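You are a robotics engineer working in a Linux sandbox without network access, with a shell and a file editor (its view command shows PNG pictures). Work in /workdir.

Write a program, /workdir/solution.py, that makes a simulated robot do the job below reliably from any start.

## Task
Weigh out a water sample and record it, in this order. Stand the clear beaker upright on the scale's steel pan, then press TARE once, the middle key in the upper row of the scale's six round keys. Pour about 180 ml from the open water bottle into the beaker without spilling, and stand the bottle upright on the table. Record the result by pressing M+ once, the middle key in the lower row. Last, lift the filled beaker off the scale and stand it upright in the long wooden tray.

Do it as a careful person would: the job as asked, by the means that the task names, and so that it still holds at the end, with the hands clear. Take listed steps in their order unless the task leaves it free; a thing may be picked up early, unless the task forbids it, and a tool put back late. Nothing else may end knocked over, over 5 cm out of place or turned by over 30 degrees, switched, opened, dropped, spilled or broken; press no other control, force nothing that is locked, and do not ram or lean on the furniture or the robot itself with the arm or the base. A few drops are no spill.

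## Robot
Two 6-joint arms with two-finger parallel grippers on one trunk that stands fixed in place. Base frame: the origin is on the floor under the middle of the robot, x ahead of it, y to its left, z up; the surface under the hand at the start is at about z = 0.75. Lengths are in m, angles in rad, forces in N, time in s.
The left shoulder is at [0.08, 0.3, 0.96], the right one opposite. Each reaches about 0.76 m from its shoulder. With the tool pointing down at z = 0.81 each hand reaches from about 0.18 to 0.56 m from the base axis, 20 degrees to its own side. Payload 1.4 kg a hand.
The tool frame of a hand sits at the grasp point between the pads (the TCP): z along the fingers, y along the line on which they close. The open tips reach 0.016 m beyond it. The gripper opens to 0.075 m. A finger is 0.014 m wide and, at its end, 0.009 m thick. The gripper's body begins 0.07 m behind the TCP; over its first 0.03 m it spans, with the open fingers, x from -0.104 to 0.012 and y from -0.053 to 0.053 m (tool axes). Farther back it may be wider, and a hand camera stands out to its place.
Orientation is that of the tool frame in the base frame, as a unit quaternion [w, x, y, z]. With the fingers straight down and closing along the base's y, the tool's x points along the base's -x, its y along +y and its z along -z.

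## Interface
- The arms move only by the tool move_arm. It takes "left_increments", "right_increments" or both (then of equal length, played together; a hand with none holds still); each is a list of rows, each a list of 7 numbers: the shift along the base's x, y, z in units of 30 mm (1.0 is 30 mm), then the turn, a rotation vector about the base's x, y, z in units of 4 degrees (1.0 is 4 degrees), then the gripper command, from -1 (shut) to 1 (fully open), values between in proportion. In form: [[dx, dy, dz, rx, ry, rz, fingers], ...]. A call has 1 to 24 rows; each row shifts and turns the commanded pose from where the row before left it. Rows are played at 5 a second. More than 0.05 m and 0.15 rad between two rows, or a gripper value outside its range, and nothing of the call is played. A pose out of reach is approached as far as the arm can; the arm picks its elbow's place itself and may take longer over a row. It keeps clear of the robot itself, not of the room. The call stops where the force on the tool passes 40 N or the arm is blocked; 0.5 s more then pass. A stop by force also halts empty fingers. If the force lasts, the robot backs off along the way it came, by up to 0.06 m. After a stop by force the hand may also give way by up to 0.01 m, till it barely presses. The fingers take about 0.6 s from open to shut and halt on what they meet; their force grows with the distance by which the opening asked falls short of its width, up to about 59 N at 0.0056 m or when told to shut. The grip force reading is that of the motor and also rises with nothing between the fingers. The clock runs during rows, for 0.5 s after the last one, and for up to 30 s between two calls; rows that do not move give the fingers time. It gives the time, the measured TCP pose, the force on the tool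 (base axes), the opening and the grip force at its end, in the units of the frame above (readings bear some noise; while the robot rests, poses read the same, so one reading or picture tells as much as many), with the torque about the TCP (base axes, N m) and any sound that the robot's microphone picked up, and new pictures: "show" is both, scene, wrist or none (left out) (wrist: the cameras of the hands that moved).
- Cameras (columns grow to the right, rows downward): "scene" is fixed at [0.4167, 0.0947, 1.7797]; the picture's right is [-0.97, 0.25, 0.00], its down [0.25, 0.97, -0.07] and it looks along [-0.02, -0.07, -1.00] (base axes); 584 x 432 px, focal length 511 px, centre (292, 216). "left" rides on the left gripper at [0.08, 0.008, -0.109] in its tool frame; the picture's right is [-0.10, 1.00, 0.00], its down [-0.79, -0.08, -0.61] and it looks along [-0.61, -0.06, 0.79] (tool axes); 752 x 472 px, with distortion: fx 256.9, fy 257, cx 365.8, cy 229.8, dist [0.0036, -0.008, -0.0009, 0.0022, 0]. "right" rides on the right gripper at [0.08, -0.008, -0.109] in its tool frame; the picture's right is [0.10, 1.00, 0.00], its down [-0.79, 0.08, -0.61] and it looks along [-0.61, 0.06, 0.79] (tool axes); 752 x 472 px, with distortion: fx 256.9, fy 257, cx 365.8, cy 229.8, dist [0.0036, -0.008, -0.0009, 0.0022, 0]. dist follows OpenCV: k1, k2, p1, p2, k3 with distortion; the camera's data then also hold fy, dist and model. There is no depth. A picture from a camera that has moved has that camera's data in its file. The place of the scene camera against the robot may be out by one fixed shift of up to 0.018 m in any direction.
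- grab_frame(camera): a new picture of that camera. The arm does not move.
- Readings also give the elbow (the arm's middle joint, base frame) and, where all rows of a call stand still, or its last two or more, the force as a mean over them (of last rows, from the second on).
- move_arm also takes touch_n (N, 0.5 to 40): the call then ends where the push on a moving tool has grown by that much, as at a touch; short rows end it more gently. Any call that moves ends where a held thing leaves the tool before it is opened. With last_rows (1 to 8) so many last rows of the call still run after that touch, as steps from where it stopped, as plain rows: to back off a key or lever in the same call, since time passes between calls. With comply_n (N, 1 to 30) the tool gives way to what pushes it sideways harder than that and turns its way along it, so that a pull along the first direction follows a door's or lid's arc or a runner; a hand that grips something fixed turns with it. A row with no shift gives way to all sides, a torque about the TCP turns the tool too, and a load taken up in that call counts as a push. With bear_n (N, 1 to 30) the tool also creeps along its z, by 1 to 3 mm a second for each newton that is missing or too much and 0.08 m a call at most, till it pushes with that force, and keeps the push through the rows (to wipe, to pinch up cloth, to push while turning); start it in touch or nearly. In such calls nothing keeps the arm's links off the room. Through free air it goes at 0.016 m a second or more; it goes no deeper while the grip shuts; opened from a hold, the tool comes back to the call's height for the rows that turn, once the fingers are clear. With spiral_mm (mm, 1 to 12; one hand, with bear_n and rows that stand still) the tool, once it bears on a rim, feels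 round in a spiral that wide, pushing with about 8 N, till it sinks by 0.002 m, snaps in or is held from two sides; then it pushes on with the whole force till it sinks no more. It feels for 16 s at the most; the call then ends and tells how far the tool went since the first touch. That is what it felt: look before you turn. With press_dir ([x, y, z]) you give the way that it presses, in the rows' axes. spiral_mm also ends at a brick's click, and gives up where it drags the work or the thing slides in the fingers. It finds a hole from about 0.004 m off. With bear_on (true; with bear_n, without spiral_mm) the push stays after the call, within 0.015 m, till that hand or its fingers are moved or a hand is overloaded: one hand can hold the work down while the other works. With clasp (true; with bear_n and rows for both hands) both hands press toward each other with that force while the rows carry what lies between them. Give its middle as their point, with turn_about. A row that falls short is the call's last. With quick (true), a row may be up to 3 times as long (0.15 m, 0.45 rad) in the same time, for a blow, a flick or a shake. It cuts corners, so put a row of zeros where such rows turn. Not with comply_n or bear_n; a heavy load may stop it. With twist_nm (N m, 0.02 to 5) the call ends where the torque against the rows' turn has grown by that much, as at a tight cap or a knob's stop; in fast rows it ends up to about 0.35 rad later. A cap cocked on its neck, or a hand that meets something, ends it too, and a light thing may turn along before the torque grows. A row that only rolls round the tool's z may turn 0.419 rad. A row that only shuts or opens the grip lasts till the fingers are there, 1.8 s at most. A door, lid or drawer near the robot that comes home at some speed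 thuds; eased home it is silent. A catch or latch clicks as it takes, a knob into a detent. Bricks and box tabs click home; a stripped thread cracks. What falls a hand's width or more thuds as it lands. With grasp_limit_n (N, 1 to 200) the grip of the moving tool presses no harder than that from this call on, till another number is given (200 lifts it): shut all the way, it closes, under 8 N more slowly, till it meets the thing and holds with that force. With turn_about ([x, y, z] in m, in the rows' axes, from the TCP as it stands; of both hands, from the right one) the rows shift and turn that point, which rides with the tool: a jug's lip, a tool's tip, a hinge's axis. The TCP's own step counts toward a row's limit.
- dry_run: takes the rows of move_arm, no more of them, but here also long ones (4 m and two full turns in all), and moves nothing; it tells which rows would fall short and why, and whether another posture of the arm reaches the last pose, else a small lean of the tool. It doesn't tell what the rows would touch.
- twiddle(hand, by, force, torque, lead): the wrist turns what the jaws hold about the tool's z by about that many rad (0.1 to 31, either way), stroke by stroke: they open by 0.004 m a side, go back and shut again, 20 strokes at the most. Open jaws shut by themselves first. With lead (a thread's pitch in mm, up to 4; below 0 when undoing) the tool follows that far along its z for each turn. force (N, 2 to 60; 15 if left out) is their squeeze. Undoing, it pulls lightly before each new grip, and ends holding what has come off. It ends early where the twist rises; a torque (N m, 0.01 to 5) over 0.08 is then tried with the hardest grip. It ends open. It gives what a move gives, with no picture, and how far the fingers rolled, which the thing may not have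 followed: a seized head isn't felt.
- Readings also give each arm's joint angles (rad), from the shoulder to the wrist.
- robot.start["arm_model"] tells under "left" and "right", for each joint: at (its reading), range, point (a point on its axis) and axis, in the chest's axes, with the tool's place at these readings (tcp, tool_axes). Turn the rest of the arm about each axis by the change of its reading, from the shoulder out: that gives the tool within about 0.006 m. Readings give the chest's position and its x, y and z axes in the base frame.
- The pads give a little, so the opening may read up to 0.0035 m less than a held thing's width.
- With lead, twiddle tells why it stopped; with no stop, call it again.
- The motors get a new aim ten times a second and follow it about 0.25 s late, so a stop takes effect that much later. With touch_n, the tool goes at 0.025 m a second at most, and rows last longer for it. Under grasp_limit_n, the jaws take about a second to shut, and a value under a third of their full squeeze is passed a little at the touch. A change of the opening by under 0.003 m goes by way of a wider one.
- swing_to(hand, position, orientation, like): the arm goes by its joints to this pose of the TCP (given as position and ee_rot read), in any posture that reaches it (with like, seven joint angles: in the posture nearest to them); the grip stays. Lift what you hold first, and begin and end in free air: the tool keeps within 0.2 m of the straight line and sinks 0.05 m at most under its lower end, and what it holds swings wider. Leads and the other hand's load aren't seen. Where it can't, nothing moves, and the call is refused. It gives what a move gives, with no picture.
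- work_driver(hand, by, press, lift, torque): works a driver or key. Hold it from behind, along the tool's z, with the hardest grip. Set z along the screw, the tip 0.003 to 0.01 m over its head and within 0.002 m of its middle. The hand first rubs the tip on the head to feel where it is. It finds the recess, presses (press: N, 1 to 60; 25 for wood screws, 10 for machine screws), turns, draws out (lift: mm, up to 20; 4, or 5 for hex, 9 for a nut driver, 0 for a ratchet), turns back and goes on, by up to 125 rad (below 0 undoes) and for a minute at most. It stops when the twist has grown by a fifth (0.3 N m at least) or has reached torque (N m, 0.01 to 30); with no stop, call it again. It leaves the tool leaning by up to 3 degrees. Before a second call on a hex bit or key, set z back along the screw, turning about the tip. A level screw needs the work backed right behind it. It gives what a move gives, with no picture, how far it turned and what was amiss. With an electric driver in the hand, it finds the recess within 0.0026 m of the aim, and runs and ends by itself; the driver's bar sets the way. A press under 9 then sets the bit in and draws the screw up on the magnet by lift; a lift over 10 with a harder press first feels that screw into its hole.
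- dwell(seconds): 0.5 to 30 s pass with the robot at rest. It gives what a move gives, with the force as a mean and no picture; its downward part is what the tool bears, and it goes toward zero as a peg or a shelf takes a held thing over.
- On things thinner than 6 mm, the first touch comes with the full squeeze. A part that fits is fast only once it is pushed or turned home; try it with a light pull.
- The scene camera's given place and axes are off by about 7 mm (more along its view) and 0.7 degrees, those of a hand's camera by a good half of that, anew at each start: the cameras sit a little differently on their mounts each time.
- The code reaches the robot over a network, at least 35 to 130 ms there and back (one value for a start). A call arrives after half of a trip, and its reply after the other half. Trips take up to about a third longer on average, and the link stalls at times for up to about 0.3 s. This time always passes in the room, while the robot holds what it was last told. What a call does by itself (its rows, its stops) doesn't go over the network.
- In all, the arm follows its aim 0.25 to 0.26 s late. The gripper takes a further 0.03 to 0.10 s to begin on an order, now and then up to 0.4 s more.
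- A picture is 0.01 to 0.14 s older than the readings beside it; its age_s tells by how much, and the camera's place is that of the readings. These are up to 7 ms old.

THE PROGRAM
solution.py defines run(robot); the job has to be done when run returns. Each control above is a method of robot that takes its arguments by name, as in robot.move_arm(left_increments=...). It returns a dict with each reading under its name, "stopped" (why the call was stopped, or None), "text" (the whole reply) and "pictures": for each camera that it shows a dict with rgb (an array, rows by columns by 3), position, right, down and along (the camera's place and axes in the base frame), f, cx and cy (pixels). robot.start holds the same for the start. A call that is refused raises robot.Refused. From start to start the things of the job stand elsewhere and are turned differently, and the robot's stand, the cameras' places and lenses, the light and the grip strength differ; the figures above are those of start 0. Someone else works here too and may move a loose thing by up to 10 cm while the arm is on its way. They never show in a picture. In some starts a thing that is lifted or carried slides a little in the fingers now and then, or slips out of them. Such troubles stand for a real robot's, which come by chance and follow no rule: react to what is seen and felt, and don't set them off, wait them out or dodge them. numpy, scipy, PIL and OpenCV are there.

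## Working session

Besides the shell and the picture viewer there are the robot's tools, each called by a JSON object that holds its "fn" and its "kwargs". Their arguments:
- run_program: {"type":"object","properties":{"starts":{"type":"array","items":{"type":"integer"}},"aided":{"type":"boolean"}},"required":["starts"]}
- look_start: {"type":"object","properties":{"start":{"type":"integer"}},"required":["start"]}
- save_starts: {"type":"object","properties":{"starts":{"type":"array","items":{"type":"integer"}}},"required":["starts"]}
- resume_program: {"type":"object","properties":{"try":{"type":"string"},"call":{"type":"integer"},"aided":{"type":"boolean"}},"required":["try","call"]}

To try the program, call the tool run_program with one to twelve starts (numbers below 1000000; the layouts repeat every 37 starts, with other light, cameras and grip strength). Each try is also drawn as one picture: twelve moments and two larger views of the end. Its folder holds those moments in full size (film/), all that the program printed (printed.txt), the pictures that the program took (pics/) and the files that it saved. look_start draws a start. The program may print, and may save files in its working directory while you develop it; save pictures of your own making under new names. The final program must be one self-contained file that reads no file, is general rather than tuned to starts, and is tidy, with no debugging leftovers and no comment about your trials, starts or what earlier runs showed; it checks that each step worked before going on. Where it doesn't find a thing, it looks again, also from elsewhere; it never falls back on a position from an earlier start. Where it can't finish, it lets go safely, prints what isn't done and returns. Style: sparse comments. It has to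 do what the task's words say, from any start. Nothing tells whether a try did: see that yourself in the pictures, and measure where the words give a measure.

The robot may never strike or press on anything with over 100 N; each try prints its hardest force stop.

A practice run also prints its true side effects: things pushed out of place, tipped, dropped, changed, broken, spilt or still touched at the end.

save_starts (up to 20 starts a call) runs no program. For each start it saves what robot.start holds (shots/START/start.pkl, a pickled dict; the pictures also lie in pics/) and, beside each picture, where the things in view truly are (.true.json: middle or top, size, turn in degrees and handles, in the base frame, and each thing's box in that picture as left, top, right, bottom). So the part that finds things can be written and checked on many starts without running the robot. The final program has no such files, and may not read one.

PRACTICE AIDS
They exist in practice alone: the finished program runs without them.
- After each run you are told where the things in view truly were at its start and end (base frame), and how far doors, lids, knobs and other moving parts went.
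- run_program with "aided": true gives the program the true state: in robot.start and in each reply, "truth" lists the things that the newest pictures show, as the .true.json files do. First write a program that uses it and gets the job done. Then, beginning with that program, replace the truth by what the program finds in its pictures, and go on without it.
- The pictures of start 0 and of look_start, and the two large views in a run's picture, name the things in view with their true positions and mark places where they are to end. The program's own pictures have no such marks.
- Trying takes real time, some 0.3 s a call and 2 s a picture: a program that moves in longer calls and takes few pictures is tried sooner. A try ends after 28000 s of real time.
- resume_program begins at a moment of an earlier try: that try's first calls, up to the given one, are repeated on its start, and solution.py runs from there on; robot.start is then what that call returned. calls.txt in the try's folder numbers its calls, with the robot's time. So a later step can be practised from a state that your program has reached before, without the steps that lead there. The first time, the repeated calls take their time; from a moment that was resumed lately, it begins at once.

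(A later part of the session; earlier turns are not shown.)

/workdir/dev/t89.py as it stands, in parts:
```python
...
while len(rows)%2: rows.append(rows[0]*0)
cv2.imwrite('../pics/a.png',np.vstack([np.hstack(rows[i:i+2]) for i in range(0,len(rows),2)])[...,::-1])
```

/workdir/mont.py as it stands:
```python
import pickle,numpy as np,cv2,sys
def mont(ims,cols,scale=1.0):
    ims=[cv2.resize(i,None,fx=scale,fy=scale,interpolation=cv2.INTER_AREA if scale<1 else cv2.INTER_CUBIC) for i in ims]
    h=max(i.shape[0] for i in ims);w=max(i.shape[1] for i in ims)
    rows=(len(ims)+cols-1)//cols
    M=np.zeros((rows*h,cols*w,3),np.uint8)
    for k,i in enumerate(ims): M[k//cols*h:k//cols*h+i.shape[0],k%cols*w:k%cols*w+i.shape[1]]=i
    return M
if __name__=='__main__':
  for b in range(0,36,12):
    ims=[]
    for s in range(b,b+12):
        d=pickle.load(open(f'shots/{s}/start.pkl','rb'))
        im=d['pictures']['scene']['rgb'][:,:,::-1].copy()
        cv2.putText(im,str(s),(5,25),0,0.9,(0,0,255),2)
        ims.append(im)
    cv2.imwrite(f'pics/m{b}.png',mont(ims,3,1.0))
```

{"fn": "run_program", "kwargs": {"starts": [137,138,139,140,141,142,143,144,145,146,147,148]}}

```text
start 137: the program ran to its end; ended at 411 s after 278 calls; force stops 0; side effects: none; picture: runs/035_start137/film.png
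truly, at the start (base frame, m): lab beaker middle [0.593, -0.07, 0.797], turned 95.0 degrees; weighing surface top [0.538, 0.177, 0.857], turned 0.0 degrees; tare key middle [0.6, 0.047, 0.821], slid to -0.0 (shut 0.0, open 0.001); water bottle middle [0.355, 0.072, 0.856], turned 20.0 degrees; work table top [0.757, -0.2, 0.75], turned 0.0 degrees; memory plus key middle [0.595, 0.032, 0.809], slid to -0.0 (shut 0.0, open 0.001); weight tray top [0.49, -0.21, 0.756], turned 0.0 degrees; steel weighing bowl middle [0.4, -0.35, 0.774], turned 0.0 degrees; scale power switch middle [0.42, 0.141, 0.805], turned to 12.0 degrees (shut -12.0, open 12.0); wooden weight tray middle [0.49, -0.21, 0.758], turned 0.0 degrees; steel scale pan middle [0.538, 0.177, 0.851], turned 0.0 degrees; bench scale middle [0.538, 0.151, 0.802], turned 0.0 degrees; ballast tub middle [0.478, -0.512, 0.793], turned 28.0 degrees; nut middle [0.653, -0.337, 0.758], turned 13.0 degrees; nut middle [0.663, -0.351, 0.758], turned 31.0 degrees; nut middle [0.672, -0.346, 0.766], turned 17.0 degrees
truly, at the end (base frame, m): lab beaker middle [0.489, -0.202, 0.803], turned 80.0 degrees; weighing surface top [0.538, 0.177, 0.857], turned 0.0 degrees; water bottle middle [0.575, 0.381, 0.856], turned 75.0 degrees; work table top [0.757, -0.2, 0.75], turned 0.0 degrees; weight tray top [0.49, -0.21, 0.756], turned 0.0 degrees; steel weighing bowl middle [0.4, -0.35, 0.774], turned 0.0 degrees; steel scale pan middle [0.538, 0.177, 0.851], turned 0.0 degrees; wooden weight tray middle [0.49, -0.21, 0.758], turned 0.0 degrees; scale power switch middle [0.42, 0.141, 0.805], turned to 12.0 degrees (shut -12.0, open 12.0); bench scale middle [0.538, 0.151, 0.802], turned 0.0 degrees; ballast tub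 middle [0.478, -0.512, 0.793], turned 28.0 degrees; zero key middle [0.582, 0.047, 0.821], slid to -0.0 (shut 0.0, open 0.001); nut middle [0.653, -0.337, 0.758], turned 13.0 degrees; nut middle [0.663, -0.351, 0.758], turned 31.0 degrees; nut middle [0.672, -0.346, 0.766], turned 17.0 degrees; yellow sample dish middle [0.67, -0.34, 0.763], turned 0.0 degrees
truly, parts that move: tare key slides from 0 (shut) to 1 (open) mm: -0 at the start, -0 to 1.2 on the way, -0 at the end; memory plus key slides from 0 (shut) to 1 (open) mm: -0 at the start, -0 to 1.2 on the way, -0 at the end; scale power switch turns from -12 (shut) to 12 (open) degrees: 12 at the start, 12 to 12 on the way, 12 at the end; pieces key slides from 0 (shut) to 1 (open) mm: -0 at the start, -0 to -0 on the way, -0 at the end; zero key slides from 0 (shut) to 1 (open) mm: -0 at the start, -0 to -0 on the way, -0 at the end; cal key slides from 0 (shut) to 1 (open) mm: -0 at the start, -0 to -0 on the way, -0 at the end; unit key slides from 0 (shut) to 1 (open) mm: -0 at the start, -0 to -0 on the way, -0 at the end; weight case lid turns from 0 (shut) to 105 (open) degrees: -0 at the start, -0 to -0 on the way, -0 at the end
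Setback: the bottle has slipped.
Done: 181 g of water weighed out and recorded.

start 138: the program ran to its end; ended at 369 s after 243 calls; force stops 0; side effects: none; picture: runs/035_start138/film.png
truly, at the start (base frame, m): lab beaker middle [0.626, -0.078, 0.797], turned -17.0 degrees; weighing surface top [0.638, 0.177, 0.857], turned 0.0 degrees; tare key middle [0.7, 0.047, 0.821], slid to -0.0 (shut 0.0, open 0.001); water bottle middle [0.46, -0.088, 0.856], turned 16.0 degrees; work table top [0.857, -0.2, 0.75], turned 0.0 degrees; memory plus key middle [0.695, 0.032, 0.809], slid to -0.0 (shut 0.0, open 0.001); weight tray top [0.59, -0.21, 0.756], turned 0.0 degrees; steel weighing bowl middle [0.5, -0.35, 0.774], turned 0.0 degrees; scale power switch middle [0.52, 0.141, 0.805], turned to 12.0 degrees (shut -12.0, open 12.0); wooden weight tray middle [0.59, -0.21, 0.758], turned 0.0 degrees; steel scale pan middle [0.638, 0.177, 0.851], turned 0.0 degrees; bench scale middle [0.638, 0.151, 0.802], turned 0.0 degrees; ballast tub middle [0.578, -0.512, 0.793], turned 28.0 degrees; nut middle [0.753, -0.337, 0.758], turned 13.0 degrees; soup spoon middle [0.675, -0.55, 0.759], turned 79.0 degrees; zero key middle [0.682, 0.047, 0.821], slid to -0.0 (shut 0.0, open 0.001)
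truly, at the end (base frame, m): lab beaker middle [0.581, -0.205, 0.803], turned -28.0 degrees; weighing surface top [0.638, 0.177, 0.857], turned 0.0 degrees; tare key middle [0.7, 0.047, 0.821], slid to -0.0 (shut 0.0, open 0.001); water bottle middle [0.669, 0.378, 0.856], turned 16.0 degrees; work table top [0.857, -0.2, 0.75], turned 0.0 degrees; weight tray top [0.59, -0.21, 0.756], turned 0.0 degrees; steel weighing bowl middle [0.5, -0.35, 0.774], turned 0.0 degrees; wooden weight tray middle [0.59, -0.21, 0.758], turned 0.0 degrees; scale power switch middle [0.52, 0.141, 0.805], turned to 12.0 degrees (shut -12.0, open 12.0); steel scale pan middle [0.638, 0.177, 0.851], turned 0.0 degrees; bench scale middle [0.638, 0.151, 0.802], turned 0.0 degrees; ballast tub middle [0.578, -0.512, 0.793], turned 28.0 degrees; pieces key middle [0.677, 0.032, 0.809], slid to -0.0 (shut 0.0, open 0.001); nut middle [0.753, -0.337, 0.758], turned 13.0 degrees; zero key middle [0.682, 0.047, 0.821], slid to -0.0 (shut 0.0, open 0.001); nut middle [0.763, -0.351, 0.758], turned 31.0 degrees
truly, parts that move: tare key slides from 0 (shut) to 1 (open) mm: -0 at the start, -0 to 1.2 on the way, -0 at the end; memory plus key slides from 0 (shut) to 1 (open) mm: -0 at the start, -0 to 1.1 on the way, -0 at the end; scale power switch turns from -12 (shut) to 12 (open) degrees: 12 at the start, 12 to 12 on the way, 12 at the end; zero key slides from 0 (shut) to 1 (open) mm: -0 at the start, -0 to -0 on the way, -0 at the end; pieces key slides from 0 (shut) to 1 (open) mm: -0 at the start, -0 to -0 on the way, -0 at the end; cal key slides from 0 (shut) to 1 (open) mm: -0 at the start, -0 to -0 on the way, -0 at the end; unit key slides from 0 (shut) to 1 (open) mm: -0 at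 the start, -0 to -0 on the way, -0 at the end; weight case lid turns from 0 (shut) to 105 (open) degrees: -0 at the start, -0 to -0 on the way, -0 at the end
Done: 178 g of water weighed out and recorded.

start 139: the program ran to its end; ended at 366 s after 238 calls; force stops 0; side effects: none; picture: runs/035_start139/film.png
truly, at the start (base frame, m): lab beaker middle [0.588, -0.071, 0.797], turned 56.0 degrees; weighing surface top [0.588, 0.177, 0.857], turned 0.0 degrees; tare key middle [0.65, 0.047, 0.821], slid to -0.0 (shut 0.0, open 0.001); water bottle middle [0.426, -0.07, 0.856], turned -110.0 degrees; work table top [0.807, -0.2, 0.75], turned 0.0 degrees; memory plus key middle [0.645, 0.032, 0.809], slid to -0.0 (shut 0.0, open 0.001); weight tray top [0.54, -0.21, 0.756], turned 0.0 degrees; steel weighing bowl middle [0.45, -0.35, 0.774], turned 0.0 degrees; scale power switch middle [0.47, 0.141, 0.805], turned to 12.0 degrees (shut -12.0, open 12.0); wooden weight tray middle [0.54, -0.21, 0.758], turned 0.0 degrees; steel scale pan middle [0.588, 0.177, 0.851], turned 0.0 degrees; bench scale middle [0.588, 0.151, 0.802], turned 0.0 degrees; ballast tub middle [0.528, -0.512, 0.793], turned 28.0 degrees; nut middle [0.713, -0.351, 0.758], turned 31.0 degrees; yellow sample dish middle [0.72, -0.34, 0.763], turned 0.0 degrees; nut middle [0.722, -0.346, 0.766], turned 17.0 degrees
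truly, at the end (base frame, m): lab beaker middle [0.534, -0.204, 0.803], turned 44.0 degrees; weighing surface top [0.588, 0.177, 0.857], turned 0.0 degrees; tare key middle [0.65, 0.047, 0.821], slid to -0.0 (shut 0.0, open 0.001); water bottle middle [0.627, 0.379, 0.856], turned -91.0 degrees; work table top [0.807, -0.2, 0.75], turned 0.0 degrees; weight tray top [0.54, -0.21, 0.756], turned 0.0 degrees; steel weighing bowl middle [0.45, -0.35, 0.774], turned 0.0 degrees; wooden weight tray middle [0.54, -0.21, 0.758], turned 0.0 degrees; scale power switch middle [0.47, 0.141, 0.805], turned to 12.0 degrees (shut -12.0, open 12.0); steel scale pan middle [0.588, 0.177, 0.851], turned 0.0 degrees; bench scale middle [0.588, 0.151, 0.802], turned 0.0 degrees; ballast tub middle [0.528, -0.512, 0.793], turned 28.0 degrees; pieces key middle [0.627, 0.032, 0.809], slid to -0.0 (shut 0.0, open 0.001); nut middle [0.703, -0.337, 0.758], turned 13.0 degrees; zero key middle [0.632, 0.047, 0.821], slid to -0.0 (shut 0.0, open 0.001); nut middle [0.713, -0.351, 0.758], turned 31.0 degrees
truly, parts that move: tare key slides from 0 (shut) to 1 (open) mm: -0 at the start, -0 to 1.2 on the way, -0 at the end; memory plus key slides from 0 (shut) to 1 (open) mm: -0 at the start, -0 to 1.2 on the way, -0 at the end; scale power switch turns from -12 (shut) to 12 (open) degrees: 12 at the start, 12 to 12 on the way, 12 at the end; zero key slides from 0 (shut) to 1 (open) mm: -0 at the start, -0 to -0 on the way, -0 at the end; pieces key slides from 0 (shut) to 1 (open) mm: -0 at the start, -0 to -0 on the way, -0 at the end; cal key slides from 0 (shut) to 1 (open) mm: -0 at the start, -0 to -0 on the way, -0 at the end; unit key slides from 0 (shut) to 1 (open) mm: -0 at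 the start, -0 to -0 on the way, -0 at the end; weight case lid turns from 0 (shut) to 105 (open) degrees: -0 at the start, -0 to -0 on the way, -0 at the end
Done: 180 g of water weighed out and recorded.

start 140: the program ran to its end; ended at 362 s after 238 calls; force stops 0; side effects: none; picture: runs/035_start140/film.png
truly, at the start (base frame, m): lab beaker middle [0.592, -0.081, 0.797], turned -98.0 degrees; weighing surface top [0.588, 0.177, 0.857], turned 0.0 degrees; tare key middle [0.65, 0.047, 0.821], slid to -0.0 (shut 0.0, open 0.001); water bottle middle [0.399, 0.06, 0.856], turned -137.0 degrees; work table top [0.807, -0.2, 0.75], turned 0.0 degrees; memory plus key middle [0.645, 0.032, 0.809], slid to -0.0 (shut 0.0, open 0.001); weight tray top [0.54, -0.21, 0.756], turned 0.0 degrees; steel weighing bowl middle [0.45, -0.35, 0.774], turned 0.0 degrees; scale power switch middle [0.47, 0.141, 0.805], turned to 12.0 degrees (shut -12.0, open 12.0); wooden weight tray middle [0.54, -0.21, 0.758], turned 0.0 degrees; steel scale pan middle [0.588, 0.177, 0.851], turned 0.0 degrees; bench scale middle [0.588, 0.151, 0.802], turned 0.0 degrees; ballast tub middle [0.528, -0.512, 0.793], turned 28.0 degrees; nut middle [0.703, -0.337, 0.758], turned 13.0 degrees; nut middle [0.713, -0.351, 0.758], turned 31.0 degrees; yellow sample dish middle [0.72, -0.34, 0.763], turned 0.0 degrees
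truly, at the end (base frame, m): lab beaker middle [0.531, -0.203, 0.803], turned -109.0 degrees; weighing surface top [0.588, 0.177, 0.857], turned 0.0 degrees; water bottle middle [0.625, 0.373, 0.856], turned -74.0 degrees; work table top [0.807, -0.2, 0.75], turned 0.0 degrees; weight tray top [0.54, -0.21, 0.756], turned 0.0 degrees; steel weighing bowl middle [0.45, -0.35, 0.774], turned 0.0 degrees; wooden weight tray middle [0.54, -0.21, 0.758], turned 0.0 degrees; scale power switch middle [0.47, 0.141, 0.805], turned to 12.0 degrees (shut -12.0, open 12.0); steel scale pan middle [0.588, 0.177, 0.851], turned 0.0 degrees; bench scale middle [0.588, 0.151, 0.802], turned 0.0 degrees; ballast tub middle [0.528, -0.512, 0.793], turned 28.0 degrees; nut middle [0.703, -0.337, 0.758], turned 13.0 degrees; pieces key middle [0.627, 0.032, 0.809], slid to -0.0 (shut 0.0, open 0.001); nut middle [0.713, -0.351, 0.758], turned 31.0 degrees; nut middle [0.722, -0.346, 0.766], turned 17.0 degrees; yellow sample dish middle [0.72, -0.34, 0.763], turned 0.0 degrees
truly, parts that move: tare key slides from 0 (shut) to 1 (open) mm: -0 at the start, -0 to 1.2 on the way, -0 at the end; memory plus key slides from 0 (shut) to 1 (open) mm: -0 at the start, -0 to 1.2 on the way, -0 at the end; scale power switch turns from -12 (shut) to 12 (open) degrees: 12 at the start, 12 to 12 on the way, 12 at the end; zero key slides from 0 (shut) to 1 (open) mm: -0 at the start, -0 to -0 on the way, -0 at the end; pieces key slides from 0 (shut) to 1 (open) mm: -0 at the start, -0 to -0 on the way, -0 at the end; cal key slides from 0 (shut) to 1 (open) mm: -0 at the start, -0 to -0 on the way, -0 at the end; unit key slides from 0 (shut) to 1 (open) mm: -0 at the start, -0 to -0 on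 the way, -0 at the end; weight case lid turns from 0 (shut) to 105 (open) degrees: -0 at the start, -0 to -0 on the way, -0 at the end
Done: 176 g of water weighed out and recorded.

start 141: the program ran to its end; ended at 352 s after 240 calls; force stops 0; side effects: none; picture: runs/035_start141/film.png
truly, at the start (base frame, m): lab beaker middle [0.691, -0.076, 0.797], turned -131.0 degrees; weighing surface top [0.638, 0.177, 0.857], turned 0.0 degrees; tare key middle [0.7, 0.047, 0.821], slid to -0.0 (shut 0.0, open 0.001); water bottle middle [0.454, -0.08, 0.856], turned -114.0 degrees; memory plus key middle [0.695, 0.032, 0.809], slid to -0.0 (shut 0.0, open 0.001); weight tray top [0.59, -0.21, 0.756], turned 0.0 degrees; steel weighing bowl middle [0.5, -0.35, 0.774], turned 0.0 degrees; scale power switch middle [0.52, 0.141, 0.805], turned to 12.0 degrees (shut -12.0, open 12.0); wooden weight tray middle [0.59, -0.21, 0.758], turned 0.0 degrees; steel scale pan middle [0.638, 0.177, 0.851], turned 0.0 degrees; bench scale middle [0.638, 0.151, 0.802], turned 0.0 degrees; ballast tub middle [0.578, -0.512, 0.793], turned 28.0 degrees; zero key middle [0.682, 0.047, 0.821], slid to -0.0 (shut 0.0, open 0.001); yellow sample dish middle [0.77, -0.34, 0.763], turned 0.0 degrees; nut middle [0.772, -0.346, 0.766], turned 17.0 degrees; pieces key middle [0.677, 0.032, 0.809], slid to -0.0 (shut 0.0, open 0.001)
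truly, at the end (base frame, m): lab beaker middle [0.582, -0.201, 0.803], turned -140.0 degrees; weighing surface top [0.638, 0.177, 0.857], turned 0.0 degrees; tare key middle [0.7, 0.047, 0.821], slid to -0.0 (shut 0.0, open 0.001); water bottle middle [0.678, 0.376, 0.856], turned -105.0 degrees; work table top [0.857, -0.2, 0.75], turned 0.0 degrees; weight tray top [0.59, -0.21, 0.756], turned 0.0 degrees; steel weighing bowl middle [0.5, -0.35, 0.774], turned 0.0 degrees; wooden weight tray middle [0.59, -0.21, 0.758], turned 0.0 degrees; scale power switch middle [0.52, 0.141, 0.805], turned to 12.0 degrees (shut -12.0, open 12.0); steel scale pan middle [0.638, 0.177, 0.851], turned 0.0 degrees; bench scale middle [0.638, 0.151, 0.802], turned 0.0 degrees; ballast tub middle [0.578, -0.512, 0.793], turned 28.0 degrees; pieces key middle [0.677, 0.032, 0.809], slid to -0.0 (shut 0.0, open 0.001); nut middle [0.753, -0.337, 0.758], turned 13.0 degrees; zero key middle [0.682, 0.047, 0.821], slid to -0.0 (shut 0.0, open 0.001); nut middle [0.763, -0.351, 0.758], turned 31.0 degrees
truly, parts that move: tare key slides from 0 (shut) to 1 (open) mm: -0 at the start, -0 to 1.1 on the way, -0 at the end; memory plus key slides from 0 (shut) to 1 (open) mm: -0 at the start, -0 to 1.1 on the way, -0 at the end; scale power switch turns from -12 (shut) to 12 (open) degrees: 12 at the start, 12 to 12 on the way, 12 at the end; zero key slides from 0 (shut) to 1 (open) mm: -0 at the start, -0 to -0 on the way, -0 at the end; pieces key slides from 0 (shut) to 1 (open) mm: -0 at the start, -0 to -0 on the way, -0 at the end; cal key slides from 0 (shut) to 1 (open) mm: -0 at the start, -0 to -0 on the way, -0 at the end; unit key slides from 0 (shut) to 1 (open) mm: -0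 at the start, -0 to -0 on the way, -0 at the end; weight case lid turns from 0 (shut) to 105 (open) degrees: -0 at the start, -0 to -0 on the way, -0 at the end
Done: 180 g of water weighed out and recorded.

start 142: the program ran to its end; ended at 353 s after 237 calls; force stops 0; side effects: none; picture: runs/035_start142/film.png
truly, at the start (base frame, m): lab beaker middle [0.543, -0.037, 0.797], turned -155.0 degrees; weighing surface top [0.638, 0.227, 0.857], turned 0.0 degrees; tare key middle [0.7, 0.097, 0.821], slid to -0.0 (shut 0.0, open 0.001); water bottle middle [0.448, 0.09, 0.856], turned -169.0 degrees; work table top [0.857, -0.15, 0.75], turned 0.0 degrees; memory plus key middle [0.695, 0.082, 0.809], slid to -0.0 (shut 0.0, open 0.001); weight tray top [0.59, -0.16, 0.756], turned 0.0 degrees; steel weighing bowl middle [0.5, -0.3, 0.774], turned 0.0 degrees; steel scale pan middle [0.638, 0.227, 0.851], turned 0.0 degrees; ballast tub middle [0.578, -0.462, 0.793], turned 28.0 degrees; bench scale middle [0.638, 0.201, 0.802], turned 0.0 degrees; wooden weight tray middle [0.59, -0.16, 0.758], turned 0.0 degrees; soup spoon middle [0.675, -0.5, 0.759], turned 79.0 degrees; zero key middle [0.682, 0.097, 0.821], slid to -0.0 (shut 0.0, open 0.001); pieces key middle [0.677, 0.082, 0.809], slid to -0.0 (shut 0.0, open 0.001); nut middle [0.753, -0.287, 0.758], turned 13.0 degrees
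truly, at the end (base frame, m): lab beaker middle [0.583, -0.155, 0.803], turned -167.0 degrees; weighing surface top [0.638, 0.227, 0.857], turned 0.0 degrees; water bottle middle [0.68, 0.424, 0.856], turned -106.0 degrees; work table top [0.857, -0.15, 0.75], turned 0.0 degrees; weight tray top [0.589, -0.16, 0.756], turned 0.0 degrees; steel weighing bowl middle [0.5, -0.3, 0.774], turned 0.0 degrees; wooden weight tray middle [0.589, -0.16, 0.758], turned 0.0 degrees; scale power switch middle [0.52, 0.191, 0.805], turned to 12.0 degrees (shut -12.0, open 12.0); steel scale pan middle [0.638, 0.227, 0.851], turned 0.0 degrees; bench scale middle [0.638, 0.201, 0.802], turned 0.0 degrees; ballast tub middle [0.578, -0.462, 0.793], turned 28.0 degrees; nut middle [0.753, -0.287, 0.758], turned 13.0 degrees; nut middle [0.763, -0.301, 0.758], turned 31.0 degrees; nut middle [0.772, -0.296, 0.766], turned 17.0 degrees; yellow sample dish middle [0.77, -0.29, 0.763], turned 0.0 degrees; nut middle [0.772, -0.286, 0.758], turned 51.0 degrees
truly, parts that move: tare key slides from 0 (shut) to 1 (open) mm: -0 at the start, -0 to 1.2 on the way, -0 at the end; memory plus key slides from 0 (shut) to 1 (open) mm: -0 at the start, -0 to 1.2 on the way, -0 at the end; zero key slides from 0 (shut) to 1 (open) mm: -0 at the start, -0 to -0 on the way, -0 at the end; pieces key slides from 0 (shut) to 1 (open) mm: -0 at the start, -0 to -0 on the way, -0 at the end; unit key slides from 0 (shut) to 1 (open) mm: -0 at the start, -0 to -0 on the way, -0 at the end; scale power switch turns from -12 (shut) to 12 (open) degrees: 12 at the start, 12 to 12 on the way, 12 at the end; cal key slides from 0 (shut) to 1 (open) mm: -0 at the start, -0 to -0 on the way, -0 at the end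; weight case lid turns from 0 (shut) to 105 (open) degrees: -0 at the start, -0 to -0 on the way, -0 at the end
Done: 176 g of water weighed out and recorded.

start 143: the program ran to its end; ended at 361 s after 237 calls; force stops 0; side effects: none; picture: runs/035_start143/film.png
truly, at the start (base frame, m): lab beaker middle [0.555, -0.069, 0.797], turned -166.0 degrees; weighing surface top [0.588, 0.177, 0.857], turned 0.0 degrees; tare key middle [0.65, 0.047, 0.821], slid to -0.0 (shut 0.0, open 0.001); water bottle middle [0.41, 0.05, 0.856], turned 148.0 degrees; work table top [0.807, -0.2, 0.75], turned 0.0 degrees; memory plus key middle [0.645, 0.032, 0.809], slid to -0.0 (shut 0.0, open 0.001); weight tray top [0.54, -0.21, 0.756], turned 0.0 degrees; steel weighing bowl middle [0.45, -0.35, 0.774], turned 0.0 degrees; scale power switch middle [0.47, 0.141, 0.805], turned to 12.0 degrees (shut -12.0, open 12.0); wooden weight tray middle [0.54, -0.21, 0.758], turned 0.0 degrees; steel scale pan middle [0.588, 0.177, 0.851], turned 0.0 degrees; bench scale middle [0.588, 0.151, 0.802], turned 0.0 degrees; ballast tub middle [0.528, -0.512, 0.793], turned 28.0 degrees; nut middle [0.703, -0.337, 0.758], turned 13.0 degrees; soup spoon middle [0.625, -0.55, 0.759], turned 79.0 degrees; nut middle [0.713, -0.351, 0.758], turned 31.0 degrees
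truly, at the end (base frame, m): lab beaker middle [0.538, -0.204, 0.803], turned 176.0 degrees; weighing surface top [0.588, 0.177, 0.857], turned 0.0 degrees; water bottle middle [0.629, 0.372, 0.856], turned -144.0 degrees; work table top [0.807, -0.2, 0.75], turned 0.0 degrees; weight tray top [0.54, -0.21, 0.756], turned 0.0 degrees; steel weighing bowl middle [0.45, -0.35, 0.774], turned 0.0 degrees; wooden weight tray middle [0.54, -0.21, 0.758], turned 0.0 degrees; scale power switch middle [0.47, 0.141, 0.805], turned to 12.0 degrees (shut -12.0, open 12.0); steel scale pan middle [0.588, 0.177, 0.851], turned 0.0 degrees; bench scale middle [0.588, 0.151, 0.802], turned 0.0 degrees; ballast tub middle [0.528, -0.512, 0.793], turned 28.0 degrees; nut middle [0.703, -0.337, 0.758], turned 13.0 degrees; zero key middle [0.632, 0.047, 0.821], slid to -0.0 (shut 0.0, open 0.001); nut middle [0.713, -0.351, 0.758], turned 31.0 degrees; nut middle [0.722, -0.346, 0.766], turned 17.0 degrees; yellow sample dish middle [0.72, -0.34, 0.763], turned 0.0 degrees
truly, parts that move: tare key slides from 0 (shut) to 1 (open) mm: -0 at the start, -0 to 1.2 on the way, -0 at the end; memory plus key slides from 0 (shut) to 1 (open) mm: -0 at the start, -0 to 1.2 on the way, -0 at the end; scale power switch turns from -12 (shut) to 12 (open) degrees: 12 at the start, 12 to 12 on the way, 12 at the end; zero key slides from 0 (shut) to 1 (open) mm: -0 at the start, -0 to -0 on the way, -0 at the end; pieces key slides from 0 (shut) to 1 (open) mm: -0 at the start, -0 to -0 on the way, -0 at the end; cal key slides from 0 (shut) to 1 (open) mm: -0 at the start, -0 to -0 on the way, -0 at the end; unit key slides from 0 (shut) to 1 (open) mm: -0 at the start, -0 to -0 on the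 way, -0 at the end; weight case lid turns from 0 (shut) to 105 (open) degrees: -0 at the start, -0 to -0 on the way, -0 at the end
Done: 178 g of water weighed out and recorded.

start 144: the program ran to its end; ended at 380 s after 243 calls; force stops 0; side effects: none; picture: runs/035_start144/film.png
truly, at the start (base frame, m): lab beaker middle [0.722, -0.052, 0.797], turned 17.0 degrees; weighing surface top [0.588, 0.177, 0.857], turned 0.0 degrees; tare key middle [0.65, 0.047, 0.821], slid to -0.0 (shut 0.0, open 0.001); water bottle middle [0.379, -0.084, 0.856], turned -168.0 degrees; work table top [0.807, -0.2, 0.75], turned 0.0 degrees; memory plus key middle [0.645, 0.032, 0.809], slid to -0.0 (shut 0.0, open 0.001); weight tray top [0.599, -0.175, 0.756], turned -90.0 degrees; steel weighing bowl middle [0.45, -0.35, 0.774], turned 0.0 degrees; scale power switch middle [0.47, 0.141, 0.805], turned to 12.0 degrees (shut -12.0, open 12.0); steel scale pan middle [0.588, 0.177, 0.851], turned 0.0 degrees; bench scale middle [0.588, 0.151, 0.802], turned 0.0 degrees; ballast tub middle [0.528, -0.512, 0.793], turned 28.0 degrees; wooden weight tray middle [0.599, -0.175, 0.758], turned -90.0 degrees; nut middle [0.703, -0.337, 0.758], turned 13.0 degrees; soup spoon middle [0.625, -0.55, 0.759], turned 79.0 degrees; nut middle [0.713, -0.351, 0.758], turned 31.0 degrees
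truly, at the end (base frame, m): lab beaker middle [0.593, -0.17, 0.803], turned 10.0 degrees; weighing surface top [0.588, 0.177, 0.857], turned 0.0 degrees; tare key middle [0.65, 0.047, 0.821], slid to -0.0 (shut 0.0, open 0.001); water bottle middle [0.628, 0.379, 0.856], turned -106.0 degrees; work table top [0.807, -0.2, 0.75], turned 0.0 degrees; memory plus key middle [0.645, 0.032, 0.809], slid to -0.0 (shut 0.0, open 0.001); weight tray top [0.599, -0.175, 0.756], turned -90.0 degrees; steel weighing bowl middle [0.45, -0.35, 0.774], turned 0.0 degrees; wooden weight tray middle [0.599, -0.175, 0.758], turned -90.0 degrees; scale power switch middle [0.47, 0.141, 0.805], turned to 12.0 degrees (shut -12.0, open 12.0); steel scale pan middle [0.588, 0.177, 0.851], turned 0.0 degrees; bench scale middle [0.588, 0.151, 0.802], turned 0.0 degrees; pieces key middle [0.627, 0.032, 0.809], slid to -0.0 (shut 0.0, open 0.001); zero key middle [0.632, 0.047, 0.821], slid to -0.0 (shut 0.0, open 0.001); cal key middle [0.663, 0.032, 0.809], slid to -0.0 (shut 0.0, open 0.001); nut middle [0.703, -0.337, 0.758], turned 13.0 degrees
truly, parts that move: tare key slides from 0 (shut) to 1 (open) mm: -0 at the start, -0 to 1.2 on the way, -0 at the end; memory plus key slides from 0 (shut) to 1 (open) mm: -0 at the start, -0 to 1.1 on the way, -0 at the end; scale power switch turns from -12 (shut) to 12 (open) degrees: 12 at the start, 12 to 12 on the way, 12 at the end; zero key slides from 0 (shut) to 1 (open) mm: -0 at the start, -0 to -0 on the way, -0 at the end; pieces key slides from 0 (shut) to 1 (open) mm: -0 at the start, -0 to -0 on the way, -0 at the end; cal key slides from 0 (shut) to 1 (open) mm: -0 at the start, -0 to -0 on the way, -0 at the end; unit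 key slides from 0 (shut) to 1 (open) mm: -0 at the start, -0 to -0 on the way, -0 at the end; weight case lid turns from 0 (shut) to 105 (open) degrees: -0 at the start, -0 to -0 on the way, -0 at the end
Done: 180 g of water weighed out and recorded.

start 145: the program ran to its end; ended at 369 s after 235 calls; force stops 0; side effects: none; picture: runs/035_start145/film.png
truly, at the start (base frame, m): lab beaker middle [0.54, -0.075, 0.797], turned 175.0 degrees; weighing surface top [0.588, 0.177, 0.857], turned 0.0 degrees; tare key middle [0.65, 0.047, 0.821], slid to -0.0 (shut 0.0, open 0.001); water bottle middle [0.383, -0.043, 0.856], turned 43.0 degrees; work table top [0.807, -0.2, 0.75], turned 0.0 degrees; memory plus key middle [0.645, 0.032, 0.809], slid to -0.0 (shut 0.0, open 0.001); weight tray top [0.54, -0.21, 0.756], turned 0.0 degrees; steel weighing bowl middle [0.45, -0.35, 0.774], turned 0.0 degrees; scale power switch middle [0.47, 0.141, 0.805], turned to 12.0 degrees (shut -12.0, open 12.0); wooden weight tray middle [0.54, -0.21, 0.758], turned 0.0 degrees; steel scale pan middle [0.588, 0.177, 0.851], turned 0.0 degrees; bench scale middle [0.588, 0.151, 0.802], turned 0.0 degrees; ballast tub middle [0.528, -0.512, 0.793], turned 28.0 degrees; nut middle [0.703, -0.337, 0.758], turned 13.0 degrees; soup spoon middle [0.625, -0.55, 0.759], turned 79.0 degrees; nut middle [0.713, -0.351, 0.758], turned 31.0 degrees
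truly, at the end (base frame, m): lab beaker middle [0.539, -0.205, 0.803], turned 162.0 degrees; weighing surface top [0.588, 0.177, 0.857], turned 0.0 degrees; water bottle middle [0.62, 0.375, 0.856], turned 106.0 degrees; work table top [0.807, -0.2, 0.75], turned 0.0 degrees; memory plus key middle [0.645, 0.032, 0.809], slid to -0.0 (shut 0.0, open 0.001); weight tray top [0.54, -0.21, 0.756], turned 0.0 degrees; steel weighing bowl middle [0.45, -0.35, 0.774], turned 0.0 degrees; wooden weight tray middle [0.54, -0.21, 0.758], turned 0.0 degrees; scale power switch middle [0.47, 0.141, 0.805], turned to 12.0 degrees (shut -12.0, open 12.0); steel scale pan middle [0.588, 0.177, 0.851], turned 0.0 degrees; bench scale middle [0.588, 0.151, 0.802], turned 0.0 degrees; ballast tub middle [0.528, -0.512, 0.793], turned 28.0 degrees; nut middle [0.703, -0.337, 0.758], turned 13.0 degrees; pieces key middle [0.627, 0.032, 0.809], slid to -0.0 (shut 0.0, open 0.001); zero key middle [0.632, 0.047, 0.821], slid to -0.0 (shut 0.0, open 0.001); nut middle [0.713, -0.351, 0.758], turned 31.0 degrees
truly, parts that move: tare key slides from 0 (shut) to 1 (open) mm: -0 at the start, -0 to 1.2 on the way, -0 at the end; memory plus key slides from 0 (shut) to 1 (open) mm: -0 at the start, -0 to 1.2 on the way, -0 at the end; scale power switch turns from -12 (shut) to 12 (open) degrees: 12 at the start, 12 to 12 on the way, 12 at the end; zero key slides from 0 (shut) to 1 (open) mm: -0 at the start, -0 to -0 on the way, -0 at the end; pieces key slides from 0 (shut) to 1 (open) mm: -0 at the start, -0 to -0 on the way, -0 at the end; cal key slides from 0 (shut) to 1 (open) mm: -0 at the start, -0 to -0 on the way, -0 at the end; unit key slides from 0 (shut) to 1 (open)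 mm: -0 at the start, -0 to -0 on the way, -0 at the end; weight case lid turns from 0 (shut) to 105 (open) degrees: -0 at the start, -0 to -0 on the way, -0 at the end
Done: 180 g of water weighed out and recorded.

start 146: the program ran to its end; ended at 357 s after 242 calls; force stops 0; side effects: none; picture: runs/035_start146/film.png
truly, at the start (base frame, m): lab beaker middle [0.747, -0.061, 0.797], turned -168.0 degrees; weighing surface top [0.588, 0.177, 0.857], turned 0.0 degrees; tare key middle [0.65, 0.047, 0.821], slid to -0.0 (shut 0.0, open 0.001); water bottle middle [0.386, -0.048, 0.856], turned 150.0 degrees; work table top [0.807, -0.2, 0.75], turned 0.0 degrees; memory plus key middle [0.645, 0.032, 0.809], slid to -0.0 (shut 0.0, open 0.001); weight tray top [0.54, -0.21, 0.756], turned 0.0 degrees; steel weighing bowl middle [0.45, -0.35, 0.774], turned 0.0 degrees; scale power switch middle [0.47, 0.141, 0.805], turned to 12.0 degrees (shut -12.0, open 12.0); wooden weight tray middle [0.54, -0.21, 0.758], turned 0.0 degrees; steel scale pan middle [0.588, 0.177, 0.851], turned 0.0 degrees; bench scale middle [0.588, 0.151, 0.802], turned 0.0 degrees; ballast tub middle [0.528, -0.512, 0.793], turned 28.0 degrees; nut middle [0.703, -0.337, 0.758], turned 13.0 degrees; nut middle [0.713, -0.351, 0.758], turned 31.0 degrees; yellow sample dish middle [0.72, -0.34, 0.763], turned 0.0 degrees
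truly, at the end (base frame, m): lab beaker middle [0.532, -0.204, 0.803], turned -174.0 degrees; weighing surface top [0.588, 0.177, 0.857], turned 0.0 degrees; water bottle middle [0.622, 0.378, 0.856], turned -150.0 degrees; work table top [0.807, -0.2, 0.75], turned 0.0 degrees; weight tray top [0.54, -0.21, 0.756], turned 0.0 degrees; steel weighing bowl middle [0.45, -0.35, 0.774], turned 0.0 degrees; wooden weight tray middle [0.54, -0.21, 0.758], turned 0.0 degrees; scale power switch middle [0.47, 0.141, 0.805], turned to 12.0 degrees (shut -12.0, open 12.0); steel scale pan middle [0.588, 0.177, 0.851], turned 0.0 degrees; bench scale middle [0.588, 0.151, 0.802], turned 0.0 degrees; ballast tub middle [0.528, -0.512, 0.793], turned 28.0 degrees; pieces key middle [0.627, 0.032, 0.809], slid to -0.0 (shut 0.0, open 0.001); nut middle [0.703, -0.337, 0.758], turned 13.0 degrees; zero key middle [0.632, 0.047, 0.821], slid to -0.0 (shut 0.0, open 0.001); nut middle [0.713, -0.351, 0.758], turned 31.0 degrees; nut middle [0.722, -0.346, 0.766], turned 17.0 degrees
truly, parts that move: tare key slides from 0 (shut) to 1 (open) mm: -0 at the start, -0 to 1.1 on the way, -0 at the end; memory plus key slides from 0 (shut) to 1 (open) mm: -0 at the start, -0 to 1.1 on the way, -0 at the end; scale power switch turns from -12 (shut) to 12 (open) degrees: 12 at the start, 12 to 12 on the way, 12 at the end; zero key slides from 0 (shut) to 1 (open) mm: -0 at the start, -0 to -0 on the way, -0 at the end; pieces key slides from 0 (shut) to 1 (open) mm: -0 at the start, -0 to -0 on the way, -0 at the end; cal key slides from 0 (shut) to 1 (open) mm: -0 at the start, -0 to -0 on the way, -0 at the end; unit key slides from 0 (shut) to 1 (open) mm: -0 at the start, -0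 to -0 on the way, -0 at the end; weight case lid turns from 0 (shut) to 105 (open) degrees: -0 at the start, -0 to -0 on the way, -0 at the end
Done: 178 g of water weighed out and recorded.

start 147: the program ran to its end; ended at 364 s after 241 calls; force stops 0; side effects: none; picture: runs/035_start147/film.png
truly, at the start (base frame, m): lab beaker middle [0.659, -0.058, 0.797], turned 5.0 degrees; weighing surface top [0.538, 0.177, 0.857], turned 0.0 degrees; tare key middle [0.6, 0.047, 0.821], slid to -0.0 (shut 0.0, open 0.001); water bottle middle [0.46, -0.1, 0.856], turned 175.0 degrees; work table top [0.757, -0.2, 0.75], turned 0.0 degrees; weight tray top [0.49, -0.21, 0.756], turned 0.0 degrees; steel weighing bowl middle [0.4, -0.35, 0.774], turned 0.0 degrees; scale power switch middle [0.42, 0.141, 0.805], turned to 12.0 degrees (shut -12.0, open 12.0); wooden weight tray middle [0.49, -0.21, 0.758], turned 0.0 degrees; steel scale pan middle [0.538, 0.177, 0.851], turned 0.0 degrees; bench scale middle [0.538, 0.151, 0.802], turned 0.0 degrees; ballast tub middle [0.478, -0.512, 0.793], turned 28.0 degrees; nut middle [0.653, -0.337, 0.758], turned 13.0 degrees; nut middle [0.663, -0.351, 0.758], turned 31.0 degrees; nut middle [0.672, -0.346, 0.766], turned 17.0 degrees; yellow sample dish middle [0.67, -0.34, 0.763], turned 0.0 degrees
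truly, at the end (base frame, m): lab beaker middle [0.49, -0.203, 0.803], turned -4.0 degrees; weighing surface top [0.538, 0.177, 0.857], turned 0.0 degrees; tare key middle [0.6, 0.047, 0.821], slid to -0.0 (shut 0.0, open 0.001); water bottle middle [0.567, 0.38, 0.856], turned 174.0 degrees; work table top [0.757, -0.2, 0.75], turned 0.0 degrees; weight tray top [0.49, -0.21, 0.756], turned 0.0 degrees; steel weighing bowl middle [0.4, -0.35, 0.774], turned 0.0 degrees; steel scale pan middle [0.538, 0.177, 0.851], turned 0.0 degrees; wooden weight tray middle [0.49, -0.21, 0.758], turned 0.0 degrees; scale power switch middle [0.42, 0.141, 0.805], turned to 12.0 degrees (shut -12.0, open 12.0); bench scale middle [0.538, 0.151, 0.802], turned 0.0 degrees; ballast tub middle [0.478, -0.512, 0.793], turned 28.0 degrees; nut middle [0.653, -0.337, 0.758], turned 13.0 degrees; zero key middle [0.582, 0.047, 0.821], slid to -0.0 (shut 0.0, open 0.001); pieces key middle [0.577, 0.032, 0.809], slid to -0.0 (shut 0.0, open 0.001); nut middle [0.663, -0.351, 0.758], turned 31.0 degrees
truly, parts that move: tare key slides from 0 (shut) to 1 (open) mm: -0 at the start, -0 to 1.2 on the way, -0 at the end; scale power switch turns from -12 (shut) to 12 (open) degrees: 12 at the start, 12 to 12 on the way, 12 at the end; zero key slides from 0 (shut) to 1 (open) mm: -0 at the start, -0 to -0 on the way, -0 at the end; pieces key slides from 0 (shut) to 1 (open) mm: -0 at the start, -0 to -0 on the way, -0 at the end; cal key slides from 0 (shut) to 1 (open) mm: -0 at the start, -0 to -0 on the way, -0 at the end; unit key slides from 0 (shut) to 1 (open) mm: -0 at the start, -0 to -0 on the way, -0 at the end; memory plus key slides from 0 (shut) to 1 (open) mm: -0 at the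 start, -0 to 1.1 on the way, -0 at the end; weight case lid turns from 0 (shut) to 105 (open) degrees: -0 at the start, -0 to -0 on the way, -0 at the end
Done: 176 g of water weighed out and recorded.

start 148: the program ran to its end; ended at 352 s after 236 calls; force stops 0; side effects: none; picture: runs/035_start148/film.png
truly, at the start (base frame, m): lab beaker middle [0.518, -0.06, 0.797], turned 116.0 degrees; weighing surface top [0.588, 0.177, 0.857], turned 0.0 degrees; tare key middle [0.65, 0.047, 0.821], slid to -0.0 (shut 0.0, open 0.001); water bottle middle [0.397, 0.014, 0.856], turned 96.0 degrees; work table top [0.807, -0.2, 0.75], turned 0.0 degrees; memory plus key middle [0.645, 0.032, 0.809], slid to -0.0 (shut 0.0, open 0.001); weight tray top [0.54, -0.21, 0.756], turned 0.0 degrees; steel weighing bowl middle [0.45, -0.35, 0.774], turned 0.0 degrees; scale power switch middle [0.47, 0.141, 0.805], turned to 12.0 degrees (shut -12.0, open 12.0); wooden weight tray middle [0.54, -0.21, 0.758], turned 0.0 degrees; steel scale pan middle [0.588, 0.177, 0.851], turned 0.0 degrees; bench scale middle [0.588, 0.151, 0.802], turned 0.0 degrees; ballast tub middle [0.528, -0.512, 0.793], turned 28.0 degrees; nut middle [0.703, -0.337, 0.758], turned 13.0 degrees; soup spoon middle [0.625, -0.55, 0.759], turned 79.0 degrees; nut middle [0.713, -0.351, 0.758], turned 31.0 degrees
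truly, at the end (base frame, m): lab beaker middle [0.536, -0.208, 0.803], turned 110.0 degrees; weighing surface top [0.588, 0.177, 0.857], turned 0.0 degrees; tare key middle [0.65, 0.047, 0.821], slid to -0.0 (shut 0.0, open 0.001); water bottle middle [0.615, 0.381, 0.856], turned 160.0 degrees; work table top [0.807, -0.2, 0.75], turned 0.0 degrees; weight tray top [0.54, -0.21, 0.756], turned 0.0 degrees; steel weighing bowl middle [0.45, -0.35, 0.774], turned 0.0 degrees; wooden weight tray middle [0.54, -0.21, 0.758], turned 0.0 degrees; scale power switch middle [0.47, 0.141, 0.805], turned to 12.0 degrees (shut -12.0, open 12.0); steel scale pan middle [0.588, 0.177, 0.851], turned 0.0 degrees; bench scale middle [0.588, 0.151, 0.802], turned 0.0 degrees; ballast tub middle [0.528, -0.512, 0.793], turned 28.0 degrees; pieces key middle [0.627, 0.032, 0.809], slid to -0.0 (shut 0.0, open 0.001); nut middle [0.703, -0.337, 0.758], turned 13.0 degrees; zero key middle [0.632, 0.047, 0.821], slid to -0.0 (shut 0.0, open 0.001); nut middle [0.713, -0.351, 0.758], turned 31.0 degrees
truly, parts that move: tare key slides from 0 (shut) to 1 (open) mm: -0 at the start, -0 to 1.1 on the way, -0 at the end; memory plus key slides from 0 (shut) to 1 (open) mm: -0 at the start, -0 to 1.1 on the way, -0 at the end; scale power switch turns from -12 (shut) to 12 (open) degrees: 12 at the start, 12 to 12 on the way, 12 at the end; zero key slides from 0 (shut) to 1 (open) mm: -0 at the start, -0 to -0 on the way, -0 at the end; pieces key slides from 0 (shut) to 1 (open) mm: -0 at the start, -0 to -0 on the way, -0 at the end; cal key slides from 0 (shut) to 1 (open) mm: -0 at the start, -0 to -0 on the way, -0 at the end; unit key slides from 0 (shut) to 1 (open) mm: -0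 at the start, -0 to -0 on the way, -0 at the end; weight case lid turns from 0 (shut) to 105 (open) degrees: -0 at the start, -0 to -0 on the way, -0 at the end
Done: 179 g of water weighed out and recorded.
```

```bash
cd /workdir; python - <<'E'
import cv2,glob,numpy as np
from mont import mont
ims=[]
for d in sorted(glob.glob('runs/035_*')):
    R=sorted(glob.glob(d+'/pics/*_right.png'),key=lambda f:int(f.split('/')[-1].split('_')[0]))
    end=cv2.imread(R[-1])[::-1,::-1][130:472,60:560]
    end=cv2.resize(end,(300,205),interpolation=cv2.INTER_AREA)
    im=cv2.imread(R[-8])[::-1,::-1].copy()
    best=None
    for f in R[-12:-7]:
        im=cv2.imread(f)[::-1,::-1].astype(int)
        red=((im[...,2]-np.maximum(im[...,0],im[...,1])>110)&(im[...,2]>200)).astype(np.float32)
        s=cv2.boxFilter(red,-1,(70,36));y,x=np.unravel_index(s.argmax(),s.shape)
        if best is None or s.max()>best[0]: best=(s.max(),cv2.getRectSubPix(im.astype(np.uint8),(150,70),(float(x),float(y))))
    top=cv2.resize(best[1],(300,140),interpolation=cv2.INTER_CUBIC)
    t=np.vstack([top[20:120],end]).copy();cv2.putText(t,d[-3:],(3,116),0,.5,(0,0,255),2);ims.append(t)
cv2.imwrite('pics/a.png',mont(ims,4,1))
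E
cmp solution.py dev/final_v18.py && echo "final build in place"; grep -n -E "^import|^from" solution.py; grep -n -i -E "open\(|pickle|imread|imwrite|dbg|truth|start[0-9]|trial" solution.py; grep -c "#" solution.py
```

```text
final build in place
6:import time
7:from contextlib import suppress
9:import cv2
10:import numpy as np
11:from scipy.spatial.transform import Rotation
13
```

View /workdir/pics/a.png

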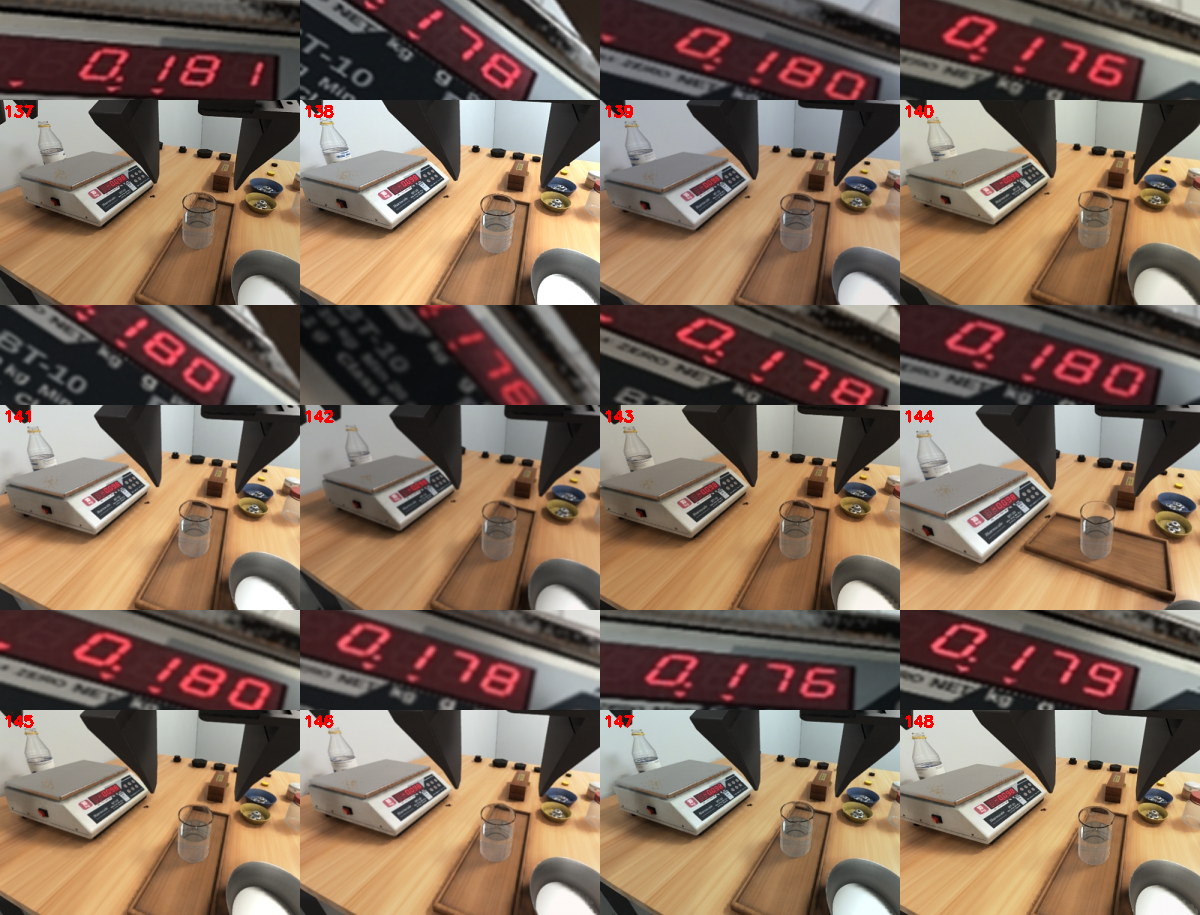

